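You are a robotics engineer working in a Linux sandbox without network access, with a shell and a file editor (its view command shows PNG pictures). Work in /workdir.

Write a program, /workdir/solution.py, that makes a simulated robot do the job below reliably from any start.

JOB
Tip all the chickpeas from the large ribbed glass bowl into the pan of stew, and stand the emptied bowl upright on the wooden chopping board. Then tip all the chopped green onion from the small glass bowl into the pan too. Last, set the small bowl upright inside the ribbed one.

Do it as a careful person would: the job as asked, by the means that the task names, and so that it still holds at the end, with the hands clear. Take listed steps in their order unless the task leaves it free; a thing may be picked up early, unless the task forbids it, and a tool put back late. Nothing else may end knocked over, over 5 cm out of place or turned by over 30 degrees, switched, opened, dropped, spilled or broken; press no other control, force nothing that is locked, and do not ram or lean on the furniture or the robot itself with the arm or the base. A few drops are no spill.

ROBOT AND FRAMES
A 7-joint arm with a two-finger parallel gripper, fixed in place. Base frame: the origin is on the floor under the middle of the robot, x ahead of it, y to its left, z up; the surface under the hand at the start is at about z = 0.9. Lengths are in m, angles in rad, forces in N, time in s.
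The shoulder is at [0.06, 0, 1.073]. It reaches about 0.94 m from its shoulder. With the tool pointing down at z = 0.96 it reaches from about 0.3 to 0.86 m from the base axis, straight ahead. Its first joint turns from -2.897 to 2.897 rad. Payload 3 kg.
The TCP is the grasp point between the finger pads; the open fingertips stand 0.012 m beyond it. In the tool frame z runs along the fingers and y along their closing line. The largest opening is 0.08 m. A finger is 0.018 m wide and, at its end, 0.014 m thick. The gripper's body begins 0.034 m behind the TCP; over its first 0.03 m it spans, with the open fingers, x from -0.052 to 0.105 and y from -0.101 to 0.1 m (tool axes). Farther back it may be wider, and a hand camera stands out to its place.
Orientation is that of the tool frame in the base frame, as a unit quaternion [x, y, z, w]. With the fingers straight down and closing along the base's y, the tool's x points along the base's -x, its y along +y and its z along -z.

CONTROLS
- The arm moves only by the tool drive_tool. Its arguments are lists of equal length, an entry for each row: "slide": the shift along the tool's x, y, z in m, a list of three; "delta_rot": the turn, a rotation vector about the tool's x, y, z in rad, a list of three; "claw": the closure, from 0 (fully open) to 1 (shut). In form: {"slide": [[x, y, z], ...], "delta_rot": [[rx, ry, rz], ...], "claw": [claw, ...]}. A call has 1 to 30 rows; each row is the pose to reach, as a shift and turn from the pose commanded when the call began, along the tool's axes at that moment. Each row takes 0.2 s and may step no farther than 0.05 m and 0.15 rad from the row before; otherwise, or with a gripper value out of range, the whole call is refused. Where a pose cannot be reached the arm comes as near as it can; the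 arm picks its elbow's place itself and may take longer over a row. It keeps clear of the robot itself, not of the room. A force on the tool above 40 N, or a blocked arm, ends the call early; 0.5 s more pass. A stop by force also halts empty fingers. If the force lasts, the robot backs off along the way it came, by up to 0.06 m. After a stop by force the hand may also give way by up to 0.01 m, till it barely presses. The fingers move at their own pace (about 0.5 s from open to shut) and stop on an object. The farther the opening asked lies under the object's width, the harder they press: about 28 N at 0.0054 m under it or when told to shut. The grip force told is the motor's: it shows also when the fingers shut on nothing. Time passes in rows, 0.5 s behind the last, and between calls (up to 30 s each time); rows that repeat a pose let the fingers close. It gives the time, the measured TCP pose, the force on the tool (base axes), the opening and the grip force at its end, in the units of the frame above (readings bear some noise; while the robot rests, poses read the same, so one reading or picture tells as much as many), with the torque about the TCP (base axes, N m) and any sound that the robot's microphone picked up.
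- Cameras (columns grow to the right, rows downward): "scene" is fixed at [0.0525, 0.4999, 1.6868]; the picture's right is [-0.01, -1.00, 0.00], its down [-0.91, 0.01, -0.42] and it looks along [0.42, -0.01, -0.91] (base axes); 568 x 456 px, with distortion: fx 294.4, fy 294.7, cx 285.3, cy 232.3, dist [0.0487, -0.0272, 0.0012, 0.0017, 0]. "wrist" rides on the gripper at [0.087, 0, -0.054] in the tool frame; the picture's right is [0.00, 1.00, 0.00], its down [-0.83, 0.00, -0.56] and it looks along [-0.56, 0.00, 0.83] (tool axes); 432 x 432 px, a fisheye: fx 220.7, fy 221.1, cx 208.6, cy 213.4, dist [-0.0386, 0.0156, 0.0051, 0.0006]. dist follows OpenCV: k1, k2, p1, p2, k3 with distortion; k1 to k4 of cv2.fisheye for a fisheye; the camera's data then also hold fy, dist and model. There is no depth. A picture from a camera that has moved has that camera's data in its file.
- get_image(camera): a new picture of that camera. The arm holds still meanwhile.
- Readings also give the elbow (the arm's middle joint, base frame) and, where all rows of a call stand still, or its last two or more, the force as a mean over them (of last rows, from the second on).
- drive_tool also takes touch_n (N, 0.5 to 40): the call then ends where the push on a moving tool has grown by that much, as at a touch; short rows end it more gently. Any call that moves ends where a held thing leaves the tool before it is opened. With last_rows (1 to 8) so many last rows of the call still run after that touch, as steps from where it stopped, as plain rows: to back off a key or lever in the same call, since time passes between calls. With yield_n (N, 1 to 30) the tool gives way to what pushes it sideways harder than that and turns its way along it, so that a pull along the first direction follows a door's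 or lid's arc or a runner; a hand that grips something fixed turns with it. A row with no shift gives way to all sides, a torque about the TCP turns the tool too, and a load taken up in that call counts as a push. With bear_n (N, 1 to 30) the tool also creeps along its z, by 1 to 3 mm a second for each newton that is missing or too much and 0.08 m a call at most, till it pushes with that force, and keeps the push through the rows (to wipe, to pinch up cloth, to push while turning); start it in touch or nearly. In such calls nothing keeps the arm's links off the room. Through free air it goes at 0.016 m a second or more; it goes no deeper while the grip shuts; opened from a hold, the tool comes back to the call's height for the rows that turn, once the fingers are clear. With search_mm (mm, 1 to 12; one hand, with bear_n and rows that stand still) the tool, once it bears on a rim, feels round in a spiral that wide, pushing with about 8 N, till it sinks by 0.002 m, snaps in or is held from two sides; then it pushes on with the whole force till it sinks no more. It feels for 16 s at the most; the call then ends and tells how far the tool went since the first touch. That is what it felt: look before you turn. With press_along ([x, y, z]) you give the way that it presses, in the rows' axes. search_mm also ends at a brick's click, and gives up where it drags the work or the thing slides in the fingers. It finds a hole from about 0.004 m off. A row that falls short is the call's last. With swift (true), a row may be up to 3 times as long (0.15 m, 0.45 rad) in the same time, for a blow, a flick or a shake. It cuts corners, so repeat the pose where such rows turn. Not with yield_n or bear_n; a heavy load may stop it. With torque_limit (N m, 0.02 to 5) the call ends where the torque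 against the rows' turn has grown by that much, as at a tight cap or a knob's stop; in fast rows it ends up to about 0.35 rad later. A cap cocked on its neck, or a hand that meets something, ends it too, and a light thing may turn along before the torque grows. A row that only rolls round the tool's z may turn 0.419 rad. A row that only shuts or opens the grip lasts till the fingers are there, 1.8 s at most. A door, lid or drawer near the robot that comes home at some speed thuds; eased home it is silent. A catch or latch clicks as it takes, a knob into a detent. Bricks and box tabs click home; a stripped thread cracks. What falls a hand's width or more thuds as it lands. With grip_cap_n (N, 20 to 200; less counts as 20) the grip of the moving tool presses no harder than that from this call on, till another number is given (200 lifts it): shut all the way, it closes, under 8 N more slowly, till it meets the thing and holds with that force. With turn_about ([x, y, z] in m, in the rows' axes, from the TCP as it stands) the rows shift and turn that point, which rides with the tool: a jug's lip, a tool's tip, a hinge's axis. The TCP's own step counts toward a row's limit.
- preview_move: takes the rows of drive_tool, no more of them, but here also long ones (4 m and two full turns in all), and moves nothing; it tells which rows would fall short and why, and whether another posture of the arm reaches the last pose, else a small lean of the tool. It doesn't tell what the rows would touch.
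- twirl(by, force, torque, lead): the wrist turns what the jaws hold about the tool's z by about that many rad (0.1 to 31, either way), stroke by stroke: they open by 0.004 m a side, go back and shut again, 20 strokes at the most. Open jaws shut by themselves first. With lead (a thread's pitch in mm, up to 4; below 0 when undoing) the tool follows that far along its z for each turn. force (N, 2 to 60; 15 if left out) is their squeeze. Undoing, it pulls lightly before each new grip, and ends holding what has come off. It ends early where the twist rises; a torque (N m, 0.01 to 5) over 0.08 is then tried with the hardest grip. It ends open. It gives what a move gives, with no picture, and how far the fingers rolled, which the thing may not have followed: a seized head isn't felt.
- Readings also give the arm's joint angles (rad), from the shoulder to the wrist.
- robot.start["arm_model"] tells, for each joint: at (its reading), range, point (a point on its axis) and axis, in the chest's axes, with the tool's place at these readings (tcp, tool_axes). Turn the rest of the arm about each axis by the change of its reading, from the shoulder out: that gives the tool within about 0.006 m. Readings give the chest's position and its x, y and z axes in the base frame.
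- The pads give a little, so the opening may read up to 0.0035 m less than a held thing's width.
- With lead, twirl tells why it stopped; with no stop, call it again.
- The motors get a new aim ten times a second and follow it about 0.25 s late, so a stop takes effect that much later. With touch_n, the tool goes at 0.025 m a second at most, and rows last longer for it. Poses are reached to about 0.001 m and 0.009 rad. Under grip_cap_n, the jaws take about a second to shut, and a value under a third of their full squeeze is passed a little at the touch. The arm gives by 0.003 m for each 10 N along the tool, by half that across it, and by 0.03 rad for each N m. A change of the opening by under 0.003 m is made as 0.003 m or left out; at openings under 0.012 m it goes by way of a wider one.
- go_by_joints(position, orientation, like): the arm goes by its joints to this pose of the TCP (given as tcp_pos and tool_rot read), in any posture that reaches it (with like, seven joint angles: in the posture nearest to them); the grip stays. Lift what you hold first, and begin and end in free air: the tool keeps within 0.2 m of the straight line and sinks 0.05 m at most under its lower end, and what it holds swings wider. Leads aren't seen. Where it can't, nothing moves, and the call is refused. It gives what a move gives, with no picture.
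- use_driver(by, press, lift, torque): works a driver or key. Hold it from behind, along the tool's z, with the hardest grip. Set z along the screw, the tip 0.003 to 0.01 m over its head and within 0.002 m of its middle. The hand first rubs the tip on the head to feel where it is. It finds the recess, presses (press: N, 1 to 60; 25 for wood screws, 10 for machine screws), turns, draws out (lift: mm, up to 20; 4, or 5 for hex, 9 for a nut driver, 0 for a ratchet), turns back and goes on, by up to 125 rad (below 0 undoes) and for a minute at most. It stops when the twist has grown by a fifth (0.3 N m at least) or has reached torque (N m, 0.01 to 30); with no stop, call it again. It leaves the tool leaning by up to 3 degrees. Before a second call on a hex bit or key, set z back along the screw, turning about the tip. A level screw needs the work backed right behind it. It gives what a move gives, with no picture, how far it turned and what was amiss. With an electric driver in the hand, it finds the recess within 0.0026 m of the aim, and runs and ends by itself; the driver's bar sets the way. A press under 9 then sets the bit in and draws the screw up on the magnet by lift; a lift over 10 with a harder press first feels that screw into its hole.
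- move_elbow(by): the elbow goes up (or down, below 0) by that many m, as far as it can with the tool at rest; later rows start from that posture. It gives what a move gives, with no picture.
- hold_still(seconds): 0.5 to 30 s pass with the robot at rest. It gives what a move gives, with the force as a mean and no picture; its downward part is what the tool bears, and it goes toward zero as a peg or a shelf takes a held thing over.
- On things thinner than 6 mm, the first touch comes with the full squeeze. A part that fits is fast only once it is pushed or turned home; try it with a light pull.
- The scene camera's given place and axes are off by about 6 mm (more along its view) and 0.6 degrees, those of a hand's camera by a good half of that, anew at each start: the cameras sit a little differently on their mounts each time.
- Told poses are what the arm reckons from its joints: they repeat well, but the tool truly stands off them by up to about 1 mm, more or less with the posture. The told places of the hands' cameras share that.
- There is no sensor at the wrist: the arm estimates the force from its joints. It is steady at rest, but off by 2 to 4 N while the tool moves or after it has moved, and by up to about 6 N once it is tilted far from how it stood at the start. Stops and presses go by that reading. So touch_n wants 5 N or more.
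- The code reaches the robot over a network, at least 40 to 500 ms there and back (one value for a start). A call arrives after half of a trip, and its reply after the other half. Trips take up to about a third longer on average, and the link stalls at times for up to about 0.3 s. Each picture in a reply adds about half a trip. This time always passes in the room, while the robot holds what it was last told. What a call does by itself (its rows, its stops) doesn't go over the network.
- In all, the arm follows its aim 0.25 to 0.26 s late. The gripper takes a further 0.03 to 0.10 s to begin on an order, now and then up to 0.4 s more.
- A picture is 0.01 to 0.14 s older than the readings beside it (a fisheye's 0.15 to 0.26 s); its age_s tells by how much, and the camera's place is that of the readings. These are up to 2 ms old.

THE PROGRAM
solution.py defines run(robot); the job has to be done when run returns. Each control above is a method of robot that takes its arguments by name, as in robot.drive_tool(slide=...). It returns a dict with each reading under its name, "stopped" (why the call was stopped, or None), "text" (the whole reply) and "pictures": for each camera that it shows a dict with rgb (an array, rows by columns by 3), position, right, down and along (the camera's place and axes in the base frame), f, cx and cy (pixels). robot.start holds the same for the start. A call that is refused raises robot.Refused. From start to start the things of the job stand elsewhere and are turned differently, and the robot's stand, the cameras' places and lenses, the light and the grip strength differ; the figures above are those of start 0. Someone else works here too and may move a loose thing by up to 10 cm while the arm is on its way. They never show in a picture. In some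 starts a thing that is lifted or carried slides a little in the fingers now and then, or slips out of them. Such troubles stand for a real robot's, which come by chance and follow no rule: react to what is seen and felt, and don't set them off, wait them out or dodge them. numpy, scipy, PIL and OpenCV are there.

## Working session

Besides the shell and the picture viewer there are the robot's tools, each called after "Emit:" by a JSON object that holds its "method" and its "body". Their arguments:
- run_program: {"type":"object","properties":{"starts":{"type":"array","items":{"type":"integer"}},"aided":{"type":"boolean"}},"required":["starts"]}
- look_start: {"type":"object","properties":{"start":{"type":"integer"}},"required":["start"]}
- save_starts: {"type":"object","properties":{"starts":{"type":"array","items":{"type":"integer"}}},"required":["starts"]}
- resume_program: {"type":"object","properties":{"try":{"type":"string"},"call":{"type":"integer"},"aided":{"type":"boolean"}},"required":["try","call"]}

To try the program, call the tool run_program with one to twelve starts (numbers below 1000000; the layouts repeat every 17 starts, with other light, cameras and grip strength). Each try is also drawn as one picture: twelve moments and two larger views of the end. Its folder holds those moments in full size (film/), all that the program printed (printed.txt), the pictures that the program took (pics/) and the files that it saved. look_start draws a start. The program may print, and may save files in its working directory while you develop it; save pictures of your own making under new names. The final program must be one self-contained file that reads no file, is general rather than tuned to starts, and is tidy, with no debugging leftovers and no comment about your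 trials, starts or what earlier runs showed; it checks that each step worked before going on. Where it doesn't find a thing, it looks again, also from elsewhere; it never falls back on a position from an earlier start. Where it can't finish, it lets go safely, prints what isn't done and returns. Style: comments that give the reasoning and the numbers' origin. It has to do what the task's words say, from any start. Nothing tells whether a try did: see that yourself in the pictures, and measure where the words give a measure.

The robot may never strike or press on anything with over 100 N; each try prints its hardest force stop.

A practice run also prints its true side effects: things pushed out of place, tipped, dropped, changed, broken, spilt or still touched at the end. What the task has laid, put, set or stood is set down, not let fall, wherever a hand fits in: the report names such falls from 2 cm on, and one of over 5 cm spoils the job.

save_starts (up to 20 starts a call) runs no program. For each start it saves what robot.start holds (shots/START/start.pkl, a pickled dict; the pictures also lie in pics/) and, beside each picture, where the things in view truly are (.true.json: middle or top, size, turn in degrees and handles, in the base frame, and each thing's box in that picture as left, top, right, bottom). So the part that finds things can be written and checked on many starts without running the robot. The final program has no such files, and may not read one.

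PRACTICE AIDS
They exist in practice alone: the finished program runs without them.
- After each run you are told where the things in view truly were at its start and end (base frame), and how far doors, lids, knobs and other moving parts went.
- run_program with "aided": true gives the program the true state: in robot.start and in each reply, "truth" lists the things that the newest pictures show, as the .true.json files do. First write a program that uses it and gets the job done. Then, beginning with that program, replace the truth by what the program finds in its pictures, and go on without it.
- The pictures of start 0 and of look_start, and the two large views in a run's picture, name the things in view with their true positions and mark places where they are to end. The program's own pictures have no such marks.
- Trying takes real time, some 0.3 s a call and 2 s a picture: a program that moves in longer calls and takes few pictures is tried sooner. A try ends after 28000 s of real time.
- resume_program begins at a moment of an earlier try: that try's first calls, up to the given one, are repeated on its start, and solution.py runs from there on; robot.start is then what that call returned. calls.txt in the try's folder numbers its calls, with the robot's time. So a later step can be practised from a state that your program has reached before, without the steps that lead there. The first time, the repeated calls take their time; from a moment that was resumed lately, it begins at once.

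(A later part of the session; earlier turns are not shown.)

```bash
cd /workdir; ls dev runs; cat dev/build.sh; wc dev/p*.py; cat dev/p0_head.py dev/p1_plan.py
```

```text
dev:
base.py
build.sh
cam.py
e1.py
e2.py
e3.py
e4.py
e5.py
e6.py
e7.py
fitik.py
lib.py
mont.py
ms.py
p0_head.py
p1_plan.py
p2_arm.py
p3_old.py
p3_see.py
p4_job.py
ring.py
show.py
simplan.py
slides.py
spy.py
t1.py
t10.py
t11.py
t12.py
t13.py
t14.py
t2.py
t3.py
t4.py
t5.py
t6.py
t7.py
t8.py
t9.py
truthworld.py

runs:
002_start4
003_start1
004_start4
005_start2
006_start4
007_start0
007_start3
007_start5
007_start8
008_start7
009_start7
010_start1
011_start1
011_start10
011_start11
011_start13
011_start2
011_start6
011_start7
011_start9
013_start0
013_start11
013_start2
013_start7
014_start11
014_start12
014_start14
014_start15
014_start16
014_start18
014_start19
014_start21
014_start22
014_start24
014_start25
014_start7
#!/bin/bash
cd /workdir; cat dev/p0_head.py dev/p1_plan.py dev/p2_arm.py dev/p3_see.py dev/p4_job.py "$@" > solution.py; python -m py_compile solution.py && wc -l solution.py
  125   558  4394 dev/p0_head.py
  299  1971 14395 dev/p1_plan.py
   85   390  3800 dev/p2_arm.py
   60   502  3304 dev/p3_old.py
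  244  1613 12365 dev/p3_see.py
  337  1720 16266 dev/p4_job.py
 1150  6754 54524 total
from dataclasses import dataclass

import cv2
import numpy as np
from scipy import ndimage
from scipy.spatial.transform import Rotation

UP = np.array([0.0, 0.0, 1.0])
DOWN = np.diag([-1.0, 1.0, -1.0])  # the tool's axes, fingers straight down

# Heights and sizes of the things, in m.
COUNTER_Z = 0.900
BOARD_Z = 0.922
BOARD_SIZE = (0.751, 0.457)
PAN_RADIUS = 0.148
PAN_RIM_Z = 0.985
STEW_Z = 0.94
STEW_RADIUS = 0.135
HANDLE_Z = 1.03   # the pan's long handle, which ends 0.38 m from its middle
HERBS_Z = 0.965
NEST_Z = 0.928    # the ribbed bowl's floor


# Colours as ranges of redness and yellowness, the log ratios R/G and G/B against the white counter.
WOOD = ((0.18, 0.48), (0.50, 1.00))
STEW = ((0.55, 2.00), (0.30, 2.00))
HANDLE = ((0.10, 0.40), (0.00, 0.40))
HERBS = ((-1.00, -0.15), (0.40, 2.00))
CHICKPEAS = ((0.33, 0.60), (0.76, 2.00))
ONION = ((-0.12, 0.07), (0.30, 0.62))


@dataclass(frozen=True)
class Bowl:
    """A bowl's shape and looks, and how it is pinched: both are wider than the jaws open."""
    name: str
    outline: tuple      # (radius, depth under the rim) of the outside, rim first
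    ring: tuple         # radius and half width of the dark ring that the rim shows from above
    lines: tuple        # (radius, depth) of the circles that show when it is in the fingers
    food: tuple         # colour of what it holds
    food_depth: float   # top of the food under the rim
    lean: float         # the wall's lean where the pads sit
    grip_radius: float  # middle of the wall at the TCP
    grip_depth: float   # TCP under the rim; the fingertips stay just above the food
    gap: float          # opening with which the fingers straddle the wall
    pour_tilt: float    # 15 degrees past the tilt at which the wall sheds the last of the food

    @property
    def radius(self):
        return self.outline[0][0]

    @property
    def height(self):
        return self.outline[-1][1]


RIBBED = Bowl("ribbed bowl", ((0.079, 0.0), (0.070, 0.030), (0.060, 0.052), (0.046, 0.070), (0.030, 0.081)),
              ring=(0.0783, 0.0015), lines=((0.0745, 0.0005), (0.078, 0.0)), food=CHICKPEAS, food_depth=0.04,
              lean=np.radians(17), grip_radius=0.0725, grip_depth=0.016, gap=0.030, pour_tilt=np.radians(116))
SMALL = Bowl("small bowl", ((0.052, 0.0), (0.051, 0.010), (0.043, 0.024), (0.036, 0.036), (0.025, 0.047)),
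             ring=(0.0468, 0.002), lines=((0.0505, 0.0), (0.043, 0.007), (0.0475, 0.011)), food=ONION, food_depth=0.025,
             lean=np.radians(20), grip_radius=0.0470, grip_depth=0.007, gap=0.026, pour_tilt=np.radians(122))


class Trouble(Exception):
    """A step did not work; the message says which."""


# ---------------------------------------------------------------- geometry

def turn(vector):
    """Rotation matrices for rotation vectors of any batch shape."""
    vector = np.asarray(vector, float)
    return Rotation.from_rotvec(vector.reshape(-1, 3)).as_matrix().reshape(vector.shape + (3,))


def turn_vector(matrix):
    return Rotation.from_matrix(matrix.reshape(-1, 3, 3)).as_rotvec().reshape(matrix.shape[:-1])


def about_z(angle):
    return turn(np.asarray(angle, float)[..., None] * UP)


def heading(angle):
    angle = np.asarray(angle, float)
    return np.stack([np.cos(angle), np.sin(angle), 0 * angle], -1)


def apply(matrix, vector):
    return (matrix @ np.asarray(vector, float)[..., None])[..., 0]


def transposed(matrix):
    return np.swapaxes(matrix, -1, -2)


def wrapped(angle, middle=0.0):
    return (angle - middle + np.pi) % (2 * np.pi) - np.pi + middle


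def at_height(point, z):
    return np.array([point[0], point[1], z])


def distance(a, b):
    return np.linalg.norm(a - b, axis=-1)


def combinations(*choices):
    return [c.ravel() for c in np.meshgrid(*choices, indexing="ij")]


def grip_in_bowl(bowl, hand):
    """Tool pose in the bowl's frame (origin mid-rim, x towards the grip); hand = +-1 is the camera's side."""
    s, c = np.sin(bowl.lean), np.cos(bowl.lean)
    z = np.array([-s, 0.0, -c])
    y = hand * np.array([c, 0.0, -s])
    return np.array([bowl.grip_radius, 0.0, -bowl.grip_depth]), np.column_stack([np.cross(y, z), y, z])


def rings(outline, count=12):
    """Points round a bowl, in its frame."""
    around = heading(np.arange(count) * 2 * np.pi / count)
    return np.concatenate([radius * around - depth * UP for radius, depth in outline])


# ---------------------------------------------------------------- planning

SHOULDER_XY = np.array([0.06, 0.0, 0.0])
POLE_XY = np.array([-0.16, 0.172])  # the camera pole on the robot's own stand
TALL_Z = 1.25                       # over the tallest kitchen things (bottles, 0.335 m)
ROLL_MIDDLE = -np.pi / 4            # middle of the last joint's range
UNFIT = 1000.0                      # the cost from which a plan must not be run

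# Corners of the gripper's body and of the hand camera, in the tool's frame.
HAND_POINTS = np.array(
    [(x, y, z) for x in (-0.03, 0.03) for y in (-0.101, -0.05, 0.0, 0.05, 0.101) for z in (-0.034, -0.10)]
    + [(x, y, z) for x, z in ((0.07, -0.034), (0.105, -0.034), (0.125, -0.08), (-0.052, -0.05))
       for y in (-0.025, 0.025)])


class Path:
    """A batch of tool paths: positions (candidates, steps, 3) and rotations (candidates, steps, 3, 3)."""

    def __init__(self, p, R):
        shape = np.broadcast_shapes(p.shape[:-1], R.shape[:-2])
        self.p, self.R = np.broadcast_to(p, shape + (3,)), np.broadcast_to(R, shape + (3, 3))

    def __add__(self, other):
        return Path(np.concatenate([self.p, other.p], -2), np.concatenate([self.R, other.R], -3))

    def __getitem__(self, index):
        return Path(self.p[index], self.R[index])

    @property
    def end(self):
        return self.p[..., -1, :], self.R[..., -1, :, :]


def straight(start, goal, steps=4):
    s = np.arange(1, steps + 1)[:, None] / steps
    (p0, R0), (p1, R1) = start, goal
    swing = turn_vector(transposed(R0) @ R1)
    return Path(p0[..., None, :] + s * (p1 - p0)[..., None, :], R0[..., None, :, :] @ turn(s * swing[..., None, :]))


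def sweep(start, goal, steps=14):
    """An arc round the shoulder.  The tool's yaw goes the way that the last joint allows, and apart
    from its lean, so a bowl that is level at both ends is level all the way."""
    def split(p, R):
        x, y = p[..., 0] - SHOULDER_XY[0], p[..., 1]
        azimuth, M = np.arctan2(y, x), R @ DOWN
        yaw = np.arctan2(M[..., 1, 0] - M[..., 0, 1], M[..., 0, 0] + M[..., 1, 1])
        values = azimuth, np.hypot(x, y), p[..., 2], wrapped(azimuth - yaw, ROLL_MIDDLE)
        return np.stack(np.broadcast_arrays(*values), -1), turn_vector(about_z(-yaw) @ M)

    s = np.arange(1, steps + 1)[:, None] / steps
    polar, lean = (a[..., None, :] + s * (b - a)[..., None, :] for a, b in zip(split(*start), split(*goal)))
    azimuth, reach, z, roll = np.moveaxis(polar, -1, 0)
    return Path(SHOULDER_XY + reach[..., None] * heading(azimuth) + z[..., None] * UP,
                about_z(azimuth - roll) @ turn(lean) @ DOWN)


class Kinematics:
    """The arm's model.  Rows are tracked with least joint motion, which `follow` reproduces."""

    def __init__(self, start):
        model, chest = start["arm_model"], np.array(start["chest position"])
        self.at, self.range = np.array(model["at"]), np.array(model["range"])
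        self.points, self.tcp = np.array(model["point"]) + chest, np.array(model["tcp"]) + chest
        self.axes = np.array(model["axis"]) / np.linalg.norm(model["axis"], axis=1)[:, None]
        self.tool = np.array(model["tool_axes"]).T

    def forward(self, q):
        R, t = np.tile(np.eye(3), (len(q), 1, 1)), np.zeros((len(q), 3))
        points, axes = [], []
        for i in range(7):
            points.append(R @ self.points[i] + t)
            axes.append(R @ self.axes[i])
            R = R @ turn((q[:, i] - self.at[i])[:, None] * self.axes[i])
            t = points[-1] - R @ self.points[i]
        return R @ self.tcp + t, R @ self.tool, np.stack(points, 1), np.stack(axes, 1)

    def follow(self, q, path):
        """Joint angles, joint points and axes, and the miss in m, at each step of each path."""
        q = np.broadcast_to(q, (len(path.p), 7))
        p, R, points, axes = self.forward(q)
        trace = []
        for k in range(path.p.shape[1]):
            for _ in range(3):
                error = np.hstack([path.p[:, k] - p, turn_vector(path.R[:, k] @ transposed(R))])
                Jt = np.concatenate([np.cross(axes, p[:, None] - points), axes], 2)
                step = apply(Jt, np.linalg.solve(transposed(Jt) @ Jt + 2e-4 * np.eye(6), error[..., None])[..., 0])
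                q = q + step / np.maximum(1, np.abs(step).max(1, keepdims=True) / 0.5)
                p, R, points, axes = self.forward(q)
            trace.append((q, points, axes, np.linalg.norm(path.p[:, k] - p, axis=1)))
        return [np.stack(column, 1) for column in zip(*trace)]


CELL = 0.01
GRID = np.arange(-1.2, 1.2, CELL)
GRID_XY = np.stack(np.meshgrid(GRID, GRID, indexing="ij"), -1)


def disc(centre, radius):
    return np.linalg.norm(GRID_XY - np.asarray(centre)[:2], axis=-1) <= radius


def cell_values(grid, points):
    index = np.clip(np.rint((points[..., :2] - GRID[0]) / CELL).astype(int), 0, len(GRID) - 1)
    return grid[index[..., 0], index[..., 1]]


class Room:
    """What the arm must keep off.  `top` holds the heights of the things that were seen.  Outside the
    work area (robot, board, pan and what lies between them) anything up to TALL_Z may stand."""
    LINK_RADIUS = 0.065

    def __init__(self, top, work_area):
        self.near_top, self.far_top = (
            cv2.dilate(top, cv2.getStructuringElement(cv2.MORPH_ELLIPSE, (n, n))) for n in (3, 15))
        hull = np.zeros(top.shape, np.uint8)
        cv2.fillConvexPoly(hull, cv2.convexHull(cv2.findNonZero((work_area | disc((0, 0), 0.25)).astype(np.uint8))), 1)
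        self.outside = (ndimage.distance_transform_edt(1 - hull) - ndimage.distance_transform_edt(hull)) * CELL

    def cost(self, hand, links):
        """Cost per candidate of hand points and link centres, each (candidates, steps, n, 3)."""
        cost = 0.0
        for points, radius, top, wish in ((hand, 0.0, self.near_top, 0.02), (links, self.LINK_RADIUS, self.far_top, 0.05)):
            low = points[..., 2] - radius
            clear = (low - cell_values(top, points)).min((1, 2))
            stray = np.minimum(cell_values(self.outside, points) + radius, TALL_Z - low).max((1, 2))
            pole = (np.linalg.norm(points[..., :2] - POLE_XY, axis=-1) - radius).min((1, 2))
            cost = (cost + UNFIT * ((clear < 0) | (pole < 0.04)) + 4 * shortfall(clear, wish) + 4 * shortfall(pole, 0.12)
                    + (np.maximum(stray, 0) / 0.035) ** 2)
        return cost


def shortfall(value, wish):
    """0 where the value is as large as wished, rising to 1 where it is 0."""
    return np.maximum(1 - value / wish, 0) ** 2


def path_cost(arm, room, path, q=None, load=None):
    """How awkward or risky each path is, and the postures in which they end.
    `load` holds points of a carried bowl in the tool's frame."""
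    q = arm.joints if q is None else q
    Q, joints, axes, miss = arm.kinematics.follow(q, path)
    low, high = arm.kinematics.range.T
    low, high = low.copy(), high.copy()
    low[3] = 0.47   # here the elbow is straight
    high[5] = 2.7   # folded further, the hand brings its load against the forearm
    margin = np.minimum(Q - low, high - Q).min(1)
    travel = np.abs(np.diff(Q, axis=1, prepend=np.broadcast_to(q, Q[:, 0].shape)[:, None])).sum((1, 2))
    cost = (UNFIT * ((miss.max(1) > 0.004) | (margin.min(1) < 0.06))
            + 8 * shortfall(margin, 0.5).sum(1) + 0.12 * travel)

    shoulder, elbow, wrist = joints[:, :, 1], joints[:, :, 3], joints[:, :, 5]
    links = [(shoulder + elbow) / 2, elbow + 0.04 * axes[:, :, 3], elbow - 0.04 * axes[:, :, 3]]
    links += [elbow + s * (wrist - elbow) for s in (0.25, 0.5, 0.75, 1.0)]
    links += [wrist + 0.06 * axes[:, :, 5] - back * axes[:, :, 4] for back in (0.0, 0.1)]  # the forearm's side plate
    links += [path.p - back * path.R[..., 2] for back in (0.13, 0.19, 0.25)]
    local = HAND_POINTS if load is None else np.vstack([HAND_POINTS, load])
    hand = path.p[:, :, None] + local @ transposed(path.R)
    return cost + room.cost(hand, np.stack(links, 2)), Q[:, -1]


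def cheapest(arm, paths, cost, what):
    """Index of the cheapest path that the robot, which also knows its own body, finds within reach."""
    for best in np.argsort(cost)[:12]:
        if cost[best] < UNFIT and arm.can_follow(paths[best]):
            return best
    raise Trouble(f"there is no safe way to {what}")


class Hold:
    """A bowl in the fingers: the tool's pose in the bowl's frame."""

    def __init__(self, bowl, hand):
        self.bowl = bowl
        self.pinch, self.R = grip_in_bowl(bowl, hand)
        self.slide = 0.0  # how far the bowl has slid down the fingers
        self.bias = 0.0   # the slide that the camera reported before any could happen

    @property
    def p(self):
        return self.pinch - self.slide * self.R[:, 2]

    def tool_pose(self, rim_centre, attitude):
        return rim_centre + apply(attitude, self.p), attitude @ self.R

    def bowl_pose(self, p, R):
        attitude = R @ self.R.T
        return p - apply(attitude, self.p), attitude

    def in_tool(self, outline, count):
        return (rings(outline, count) - self.p) @ self.R

    @property
    def load(self):
        return self.in_tool(self.bowl.outline[::2], 8)


SIDES = np.arange(24) * np.pi / 12  # the sides of a bowl from which it may be held
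POUR_STEPS = 12
CARRY_Z = HANDLE_Z + 0.02  # a carried bowl's foot passes over the pan's handle and the other bowl
LIFT = CARRY_Z - BOARD_Z
STAND_OFF = 0.09           # from this far back along the fingers the camera sees all of the rim


def pour_paths(hold, pan):
    """Ways to tip the bowl over the pan, from level to its full tilt, and what each costs in itself.

    The food leaves over the rim at least a quarter turn from the fingers.  The lip stays 0.02 m over
    the pan's rim and short of its middle, as the food flies on a little; for a far pan it may also
    lie up to 0.045 m nearer to the robot."""
    bowl = hold.bowl
    side, lip, nearer = combinations(SIDES, np.radians(np.arange(90, 271, 22.5)), [0.0, 0.025, 0.045])
    flow = heading(side + lip)
    outward = (pan - SHOULDER_XY) * [1, 1, 0]
    landing = at_height(pan, PAN_RIM_Z + 0.02) - nearer[:, None] * outward / np.linalg.norm(outward)
    tilt = np.linspace(0, bowl.pour_tilt, POUR_STEPS)
    radius, depth = np.array(bowl.outline).T
    belly = (np.outer(np.cos(tilt), depth) + np.outer(np.sin(tilt), radius - bowl.radius)).max(1)
    belly[0] = max(belly[0], CARRY_Z + bowl.height - PAN_RIM_Z - 0.02)
    ahead = bowl.radius * np.maximum(np.cos(tilt) - np.cos(np.pi / 4), 0) - 0.03
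    lip_point = landing[:, None] + ahead[:, None] * flow[:, None] + belly[:, None] * UP
    tipped = turn(tilt[:, None] * np.cross(UP, flow)[:, None])
    rim_centre = lip_point - bowl.radius * apply(tipped, flow[:, None])
    p, R = hold.tool_pose(rim_centre, tipped @ about_z(side)[:, None])
    # Past the level the hand and wrist hang lower than the lip: the bowl rises to keep them over the pan.
    lowest = np.minimum((R[..., 2, :] @ HAND_POINTS.T).min(-1), -0.25 * R[..., 2, 2] - Room.LINK_RADIUS - 0.02)
    rise = np.maximum(PAN_RIM_Z + 0.025 - p[..., 2] - lowest, 0)
    return Path(p + rise[..., None] * UP, R), (nearer / 0.03) ** 2 + 0.5 * np.sin(lip) ** 2 + rise.max(1) / 0.04


def pour_options(arm, room, hold, pan, start, q):
    """Each carry to the pan with its pour, from a lifted bowl, and their costs."""
    pours, cost = pour_paths(hold, pan)
    paths = sweep(start, (pours.p[:, 0], pours.R[:, 0])) + pours
    return paths, cost + path_cost(arm, room, paths, q, hold.load)[0]


def plan_pour(arm, room, hold, pan):
    paths, cost = pour_options(arm, room, hold, pan, arm.pose, arm.joints)
    path = paths[cheapest(arm, paths, cost, f"tip the {hold.bowl.name}")]
    return path[:-POUR_STEPS], path[-POUR_STEPS:]


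def backed_off(pose, length):
    p, R = pose
    return p - length * R[..., 2], R


def raised(pose, height):
    return pose[0] + height * UP, pose[1]


def plan_grasp(arm, room, bowl, centre, pan):
    """The hold and the tool's pose for the pinch, chosen with the pour that has to follow in mind."""
    options, paths, costs = [], [], []
    for hand in (1, -1):
        hold = Hold(bowl, hand)
        grasp = hold.tool_pose(centre, about_z(SIDES))
        above = backed_off(grasp, STAND_OFF)
        path = sweep(arm.pose, above) + straight(above, grasp) + straight(grasp, raised(grasp, LIFT))
        cost, q = path_cost(arm, room, path)
        best = np.argmin(cost)
        costs += list(cost + pour_options(arm, room, hold, pan, path[best].end, q[best])[1].min())
        paths += [path[k] for k in range(len(SIDES))]
        options += [(hold, pose) for pose in zip(*grasp)]
    return options[cheapest(arm, paths, costs, f"take and tip the {bowl.name}")]


def plan_set_down(arm, room, hold, foot_centres, attitudes):
    """The carry to above the cheapest of these bowl poses, and that pose's rim centre and attitude."""
    rim_centres = foot_centres + hold.bowl.height * attitudes[..., 2]
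    down = hold.tool_pose(rim_centres, attitudes)
    carries = sweep(arm.pose, raised(down, LIFT))
    paths = carries + straight(raised(down, LIFT), down)
    best = cheapest(arm, paths, path_cost(arm, room, paths)[0], f"set the {hold.bowl.name} down")
    return carries[best], rim_centres[best], attitudes[best]


CAMERA_IN_TOOL = np.array([0.087, 0.0, -0.054])
CAMERA_PITCH = np.arctan2(0.56, 0.83)
LOOK_HEIGHT = 0.2  # about 1 mm a pixel, with a bowl that was moved by 0.1 m still in view


def plan_look(arm, room, target, load=None, turned_from=None):
    """A path that puts the hand camera straight above the target, where a glass rim shows best.
    With `turned_from`, the tool ends well turned from that orientation."""
    yaw, pitch, roll = combinations(SIDES, np.radians([12, 22, 32]), np.radians([-22, -11, 0, 11, 22]))
    R = about_z(yaw) @ turn(np.outer(roll, [1, 0, 0])) @ DOWN @ turn(np.outer(CAMERA_PITCH - pitch, [0, 1, 0]))
    paths = sweep(arm.pose, (target + LOOK_HEIGHT * UP - R @ CAMERA_IN_TOOL, R))
    cost = path_cost(arm, room, paths, load=load)[0] + 3 * (pitch - np.radians(15)) ** 2 + 3 * roll ** 2
    if turned_from is not None:
        cost += 4 * np.maximum(R[:, :, 1] @ turned_from[:, 1] + 0.5, 0)
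    return paths[cheapest(arm, paths, cost, "look from above")]


def azimuth_of(point):
    return float(np.arctan2(point[1], point[0] - SHOULDER_XY[0]))
```

```bash
cd /workdir; cat dev/p2_arm.py dev/p3_see.py
```

```text
# ---------------------------------------------------------------- moving

SURVEY_Z = 1.36  # over the tallest things by more than go_by_joints may sink


def claw_for(opening):
    return 1 - opening / 0.08


class Arm:
    """The robot's controls, with poses in the base frame."""

    def __init__(self, robot):
        self.robot, self.reading = robot, robot.start
        self.kinematics = Kinematics(robot.start)
        self.claw = 0.0

    @property
    def pose(self):
        return np.array(self.reading["tcp_pos"]), Rotation.from_quat(self.reading["tool_rot"]).as_matrix()

    @property
    def joints(self):
        return np.array(self.reading["joint angles"])

    def rows(self, path):
        p, R = self.pose
        turns = turn_vector(R.T @ path.R)
        for k in range(1, len(turns)):  # past half a turn, keep going the same way round
            if turns[k] @ turns[k - 1] < -np.pi:
                turns[k] *= 1 - 2 * np.pi / np.linalg.norm(turns[k])
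        return dict(slide=((path.p - p) @ R).tolist(), delta_rot=turns.tolist(), claw=[self.claw] * len(turns))

    def can_follow(self, path):
        return "would fall short" not in self.robot.preview_move(**self.rows(path))["text"]

    def paced(self, path, step, swing):
        """The path in rows of at most `step` m and `swing` rad, eased at both ends."""
        p, R = self.pose
        p, R = np.vstack([p, path.p]), np.concatenate([R[None], path.R])
        turns = turn_vector(transposed(R[:-1]) @ R[1:])
        lengths = np.maximum(np.linalg.norm(np.diff(p, axis=0), axis=1) / step, np.linalg.norm(turns, axis=1) / swing)
        marks = np.concatenate([[0], np.cumsum(lengths + 1e-6)])
        count = int(np.ceil(marks[-1])) + 2
        speeds = np.minimum(np.minimum(np.arange(count), np.arange(count)[::-1]) + 1, 3) / 3
        at = np.interp(np.cumsum(speeds) / speeds.sum() * marks[-1], marks, np.arange(len(marks)))
        k = np.minimum(at.astype(int), len(turns) - 1)
        part = (at - k)[:, None]
        return Path(p[k] + part * (p[k + 1] - p[k]), R[k] @ turn(part * turns[k]))

    def go(self, path, step=0.035, swing=0.11, **options):
        """Drive along a path.  Tells whether the tool got to its end."""
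        rows = self.paced(path, step, swing)
        for first in range(0, len(rows.p), 30):
            part = rows[first:first + 30]
            self.reading = self.robot.drive_tool(**self.rows(part), **options)
            (p, R), (goal_p, goal_R) = self.pose, part.end
            if self.reading["stopped"] or np.linalg.norm(p - goal_p) > 0.008 or np.linalg.norm(turn_vector(R.T @ goal_R)) > 0.05:
                return False
        return True

    def go_straight(self, goal, *pace, **options):
        return self.go(straight(self.pose, goal), *pace, **options)

    def go_to_survey(self, azimuth):
        """Fingers down over the counter's near side, elbow up, joints mid-range.  Tells whether it got there."""
        if self.pose[0][2] < SURVEY_Z - 0.02:
            self.go_straight((at_height(self.pose[0], SURVEY_Z), self.pose[1]))  # as far as the posture allows
        try:
            self.reading = self.robot.go_by_joints(
                position=(SHOULDER_XY + 0.42 * heading(azimuth) + SURVEY_Z * UP).tolist(),
                orientation=Rotation.from_matrix(about_z(azimuth) @ DOWN).as_quat().tolist(),
                like=[azimuth, -0.25, 0.0, 1.6, 0.0, 1.8, 0.0])
        except self.robot.Refused:
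            return False
        return not self.reading["stopped"]

    def set_opening(self, opening):
        self.claw = claw_for(opening)
        self.reading = self.robot.drive_tool(slide=[[0, 0, 0]], delta_rot=[[0, 0, 0]], claw=[self.claw])

    def wait(self, seconds=0.5):
        self.reading = self.robot.hold_still(seconds=seconds)


# ---------------------------------------------------------------- seeing

class View:
    """One picture with its camera.  For the hand camera it also knows what the hand hides, and takes
    `shift`, the error of the camera's given place in the tool's frame."""

    def __init__(self, picture, white=None, tool_pose=None, opening=0.08, shift=np.zeros(3)):
        self.lens, self.tool_pose, self.opening = picture, tool_pose, opening
        self.axes = np.array([picture["right"], picture["down"], picture["along"]])
        self.position = np.array(picture["position"]) + (0 if tool_pose is None else tool_pose[1] @ shift)
        self.log = np.log(picture["rgb"].astype(np.float32) + 8)  # the offset tames the grain in the dark
        self.covered = np.zeros(self.log.shape[:2], np.uint8)
        self.white = self.counter_colour() if white is None else white

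    def counter_colour(self):
        """The brightest third or so of what lies round the robot is the white counter."""
        log, seen = self.sample(level_grid(COUNTER_Z))
        log = log[seen & disc((0, 0), 1.1) & (log.max(-1) < np.log(258))]
        if not len(log):
            return self.log.mean((0, 1))
        return np.median(log[log.min(-1) >= np.percentile(log.min(-1), 70)], 0)

    def pixels(self, points):
        """Columns and rows of base-frame points, and whether they can be seen."""
        lens, k = self.lens, self.lens["dist"]
        x, y, z = np.moveaxis((points - self.position) @ self.axes.T, -1, 0)
        off_axis = np.arctan2(np.hypot(x, y), z)
        if lens.get("model") == "fisheye":
            t2 = off_axis ** 2
            scale = off_axis * (1 + t2 * (k[0] + t2 * (k[1] + t2 * (k[2] + t2 * k[3])))) / (np.hypot(x, y) + 1e-9)
            u, v, seen = x * scale, y * scale, off_axis < 1.02  # the picture's circle ends soon after
        else:
            x, y = x / np.maximum(z, 1e-3), y / np.maximum(z, 1e-3)
            r2 = np.minimum(x * x + y * y, 4)
            scale = 1 + r2 * (k[0] + r2 * (k[1] + r2 * k[4]))
            u = x * scale + 2 * k[2] * x * y + k[3] * (r2 + 2 * x * x)
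            v = y * scale + 2 * k[3] * x * y + k[2] * (r2 + 2 * y * y)
            seen = off_axis < 0.9
        u, v = lens["f"] * u + lens["cx"], lens.get("fy", lens["f"]) * v + lens["cy"]
        rows, columns = self.log.shape[:2]
        seen &= (u > 1) & (u < columns - 2) & (v > 1) & (v < rows - 2)
        if self.tool_pose is not None:
            seen &= ~self.behind_hand(points)
        return u.astype(np.float32), v.astype(np.float32), seen

    def behind_hand(self, points):
        p, R = self.tool_pose
        eye, ray = (self.position - p) @ R, (points - self.position) @ R
        body = -ray[..., 0] * 0.020 > ray[..., 2] * 0.045
        # Where the line of sight meets the fingers' near faces; they widen towards the body.
        part = (0.009 - eye[0]) / np.minimum(ray[..., 0], -1e-6)
        y, z = np.abs(eye[1] + part * ray[..., 1]) - self.opening / 2, eye[2] + part * ray[..., 2]
        return body | ((part < 1) & (z < 0.017) & (y > -0.007) & (y < 0.021 + np.maximum(-z, 0)))

    def outline_of(self, tool_points):
        """The part of the picture that these points of the tool's frame span."""
        p, R = self.tool_pose
        u, v, _ = self.pixels(p + tool_points @ R.T)
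        hull = cv2.convexHull(np.column_stack([u, v]).astype(np.int32))
        return cv2.fillConvexPoly(np.zeros_like(self.covered), hull, 1)

    def sample(self, points):
        """Log colours at a two-dimensional array of points, and which of them are seen."""
        u, v, seen = self.pixels(points)
        seen &= cv2.remap(self.covered, u, v, cv2.INTER_NEAREST) == 0
        return cv2.remap(self.log, u, v, cv2.INTER_LINEAR), seen

    def matches(self, log, colour):
        log = log - self.white
        (red_low, red_high), (yellow_low, yellow_high) = colour
        red, yellow = log[..., 0] - log[..., 1], log[..., 1] - log[..., 2]
        return (red > red_low) & (red < red_high) & (yellow > yellow_low) & (yellow < yellow_high)

    def shows(self, points, colour):
        log, seen = self.sample(points)
        return seen & self.matches(log, colour)


def level_grid(z):
    return np.dstack([GRID_XY, np.full(GRID_XY.shape[:2], z)])


def level_square(centre, half, cell):
    steps = np.arange(-round(half / cell), round(half / cell) + 1) * cell
    return centre + np.stack(np.broadcast_arrays(steps[:, None], steps[None, :], 0.0), -1)


def correlated(image, kernel):
    return cv2.filter2D(image.astype(np.float32), -1, kernel.astype(np.float32), borderType=cv2.BORDER_CONSTANT)


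def disc_mean(image, radius):
    kernel = cv2.getStructuringElement(cv2.MORPH_ELLIPSE, (2 * radius + 1,) * 2)
    return correlated(image, kernel / kernel.sum())


def peak(scores):
    return np.unravel_index(np.argmax(scores), scores.shape)


def edge_field(log):
    """Edge directions as complex numbers at twice their angle, so that light-to-dark counts like
    dark-to-light: glass shows either.  The length nears 1 from a contrast of 3 % a cell on."""
    slope = ndimage.gaussian_filter(log, (1, 1, 0), (1, 0, 0)) + 1j * ndimage.gaussian_filter(log, (1, 1, 0), (0, 1, 0))
    direction, strength = (ndimage.gaussian_filter(x.mean(-1), 1) for x in (slope ** 2, np.abs(slope) ** 2))
    return direction / (strength + 0.03 ** 2)


@dataclass
class Ring:
    centre: np.ndarray
    scale: float  # apparent size over true size
    score: float  # 1 if edges follow all of it; wood grain and herbs reach about 0.35


RING_SCALES = np.linspace(0.92, 1.08, 11)  # the camera's height is uncertain by up to 15 mm in 200


def ring_scores(view, points, radius, width):
    """For each scale and each point of a level square, how well edges follow a ring round it."""
    cell = points[1, 0, 0] - points[0, 0, 0]
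    log, seen = view.sample(points)
    seen = ndimage.binary_erosion(seen, iterations=3)
    field, scores = edge_field(log) * seen, []
    half = int((RING_SCALES[-1] * radius + 3 * width) / cell)
    offset = cell * np.add.outer(np.arange(-half, half + 1), 1j * np.arange(-half, half + 1))
    for scale in RING_SCALES:
        band = np.exp(-0.5 * ((np.abs(offset) - scale * radius) / width) ** 2)
        band /= band.sum()
        kernel = band * np.exp(2j * np.angle(offset))
        total = correlated(field.real, kernel.real) + correlated(field.imag, kernel.imag)
        scores.append(total / np.maximum(correlated(seen, band), 0.7))  # up to 30 % may be hidden at no cost
    return np.stack(scores)


def find_ring(view, guess, radius, width, reach, cell=0.001):
    """The best ring within `reach` of the guess, at the guess's height."""
    points = level_square(guess, reach + 1.15 * radius, cell)
    scores = ring_scores(view, points, radius, width) * (distance(points, guess) <= reach)
    near_best = distance(points, points[peak(scores.max(0))]) < 8 * cell
    weights = np.maximum(scores - 0.9 * scores.max(), 0) * near_best + 1e-15
    weights /= weights.sum()
    return Ring(np.tensordot(weights.sum(0), points, 2), float(weights.sum((1, 2)) @ RING_SCALES), float(scores.max()))


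def mount_error(sightings):
    """The hand camera's remaining shift and the rim's true centre, from views of one rim with the
    tool turned between them.  Each ring's apparent size gives its distance from the camera."""
    rows, values = [0.1 * np.eye(3, 5)], [np.zeros(3)]  # a light pull to zero for what the views leave open
    for view, ring in sightings:
        rows.append(np.hstack([-view.tool_pose[1], np.eye(3, 2)]))
        values.append(view.position + (ring.centre - view.position) / ring.scale - ring.centre[2] * UP)
    solution = np.linalg.lstsq(np.vstack(rows), np.concatenate(values), rcond=None)[0]
    return solution[:3], at_height(solution[3:], sightings[0][1].centre[2])


def board_cells(view):
    """The hull of the largest patch of wood."""
    labels, count = ndimage.label(ndimage.binary_opening(view.shows(level_grid(BOARD_Z), WOOD), np.ones((3, 3))))
    hull = np.zeros(labels.shape, np.uint8)
    if count:
        patch = labels == 1 + np.argmax(np.bincount(labels.ravel())[1:])
        cv2.fillConvexPoly(hull, cv2.convexHull(cv2.findNonZero(patch.astype(np.uint8))), 1)
    return hull > 0


def glimpse_board(view):
    """The middle of the board's seen part, and that part's share of the whole."""
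    cells = board_cells(view)
    return (at_height(GRID_XY[cells].mean(0), BOARD_Z), cells.sum() * CELL ** 2 / np.prod(BOARD_SIZE)) if cells.any() else (None, 0)


def find_stew(view):
    """The pan's middle by the disc that the stew fills, and the share of that disc which shows it."""
    log, seen = view.sample(level_grid(STEW_Z))
    stew = seen & view.matches(log, STEW)
    out = distance(level_square(np.zeros(3), 0.2, CELL), 0)
    inside = out <= STEW_RADIUS
    # Stew round the disc speaks strongly against it; a gap in it (gloss, chickpeas) only a little.
    score = correlated(stew, inside - 3.0 * (~inside & (out < 0.2))) - 0.3 * correlated(seen & ~stew, inside)
    return at_height(GRID_XY[peak(score)], PAN_RIM_Z), score.max() / inside.sum()


def glimpse_pan(view):
    """The pan's middle and how well its rim shows; under 0.5, only how much stew was seen."""
    centre, share = find_stew(view)
    rim = find_ring(view, centre, PAN_RADIUS - 0.002, 0.002, 0.07, cell=0.002)
    return (rim.centre, rim.score) if share > 0.2 and rim.score > 0.5 else (centre, share / 2)


def handle_direction(view, pan):
    """Where a brown bar that differs from both its sides runs out from the pan, or None."""
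    angles, out = np.radians(np.arange(0, 360, 2)), np.arange(0.19, 0.30, 0.005)[:, None]
    line = pan + out * heading(angles)[:, None] + (0.1 * out - 0.004) * UP  # the handle rises by 1 in 10
    middle, left, right = (view.sample(line + side * heading(angles + np.pi / 2)[:, None])[0] for side in (0, 0.024, -0.024))
    contrast = np.minimum(np.abs(middle - left).mean(-1), np.abs(middle - right).mean(-1))
    bar = view.shows(line, HANDLE) & (middle[..., 1] < view.white[1] - 0.35) & (contrast > 0.2)
    share = ndimage.uniform_filter1d(bar.mean(1), 3, mode="wrap")
    return angles[np.argmax(share)] if share.max() > 0.4 else None


def bowl_guesses(view, bowl, board):
    """Places that cover the board, the likeliest first: by the rim's ring and the food's colour."""
    cell = 0.002
    points = level_square(at_height(GRID_XY[board].mean(0), BOARD_Z + bowl.height), 0.5, cell)
    food = disc_mean(view.shows(points - bowl.food_depth * UP, bowl.food), round(0.5 * bowl.radius / cell))
    score = 2 * ring_scores(view, points, bowl.ring[0], cell).max(0) + food
    left = cell_values(ndimage.binary_erosion(board, iterations=3), points)
    guesses = []
    while left.any():
        guesses.append(points[left][np.argmax(score[left])])
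        left &= distance(points, guesses[-1]) > 0.14
    return guesses


def fit_lines(view, bowl, rim_centre, attitude, offsets):
    """For a slanting view: the offset at which the bowl's circles lie best on edges, and how well."""
    circles = (rim_centre + rings(bowl.lines, 48) @ attitude.T).reshape(-1, 48, 3)
    u, v, seen = view.pixels(circles + offsets[:, None, None])
    along = np.roll(v + 1j * u, -1, -1) - np.roll(v + 1j * u, 1, -1)
    edges = ndimage.map_coordinates(edge_field(view.log), [v, u], order=1)
    match = (-(edges * np.exp(-2j * np.angle(along))).real * seen).sum((1, 2)) / np.maximum(seen.sum((1, 2)), 1)
    return offsets[np.argmax(match)], match.max()


def seen_slide(view, hold):
    """How much further down the fingers the bowl shows than `hold` has it, and how well it matches."""
    down = view.tool_pose[1][:, 2]
    offset, match = fit_lines(view, hold.bowl, *hold.bowl_pose(*view.tool_pose), np.outer(np.arange(-15, 26) / 1000, down))
    return offset @ down, match


def chickpeas_left(view, rim_centre):
    points = level_square(at_height(rim_centre, NEST_Z + 0.008), 0.04, 0.001)
    found = ndimage.binary_opening(view.shows(points, CHICKPEAS), np.ones((5, 5)))
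    return found.sum() > 60


def onion_left(hold, *views):
    floor = hold.in_tool(hold.bowl.outline[2:], 24)
    found = np.all([view.matches(view.log, ONION) & (view.outline_of(floor) > 0) for view in views], 0)
    return ndimage.binary_opening(found, np.ones((4, 4))).sum() > 60
```

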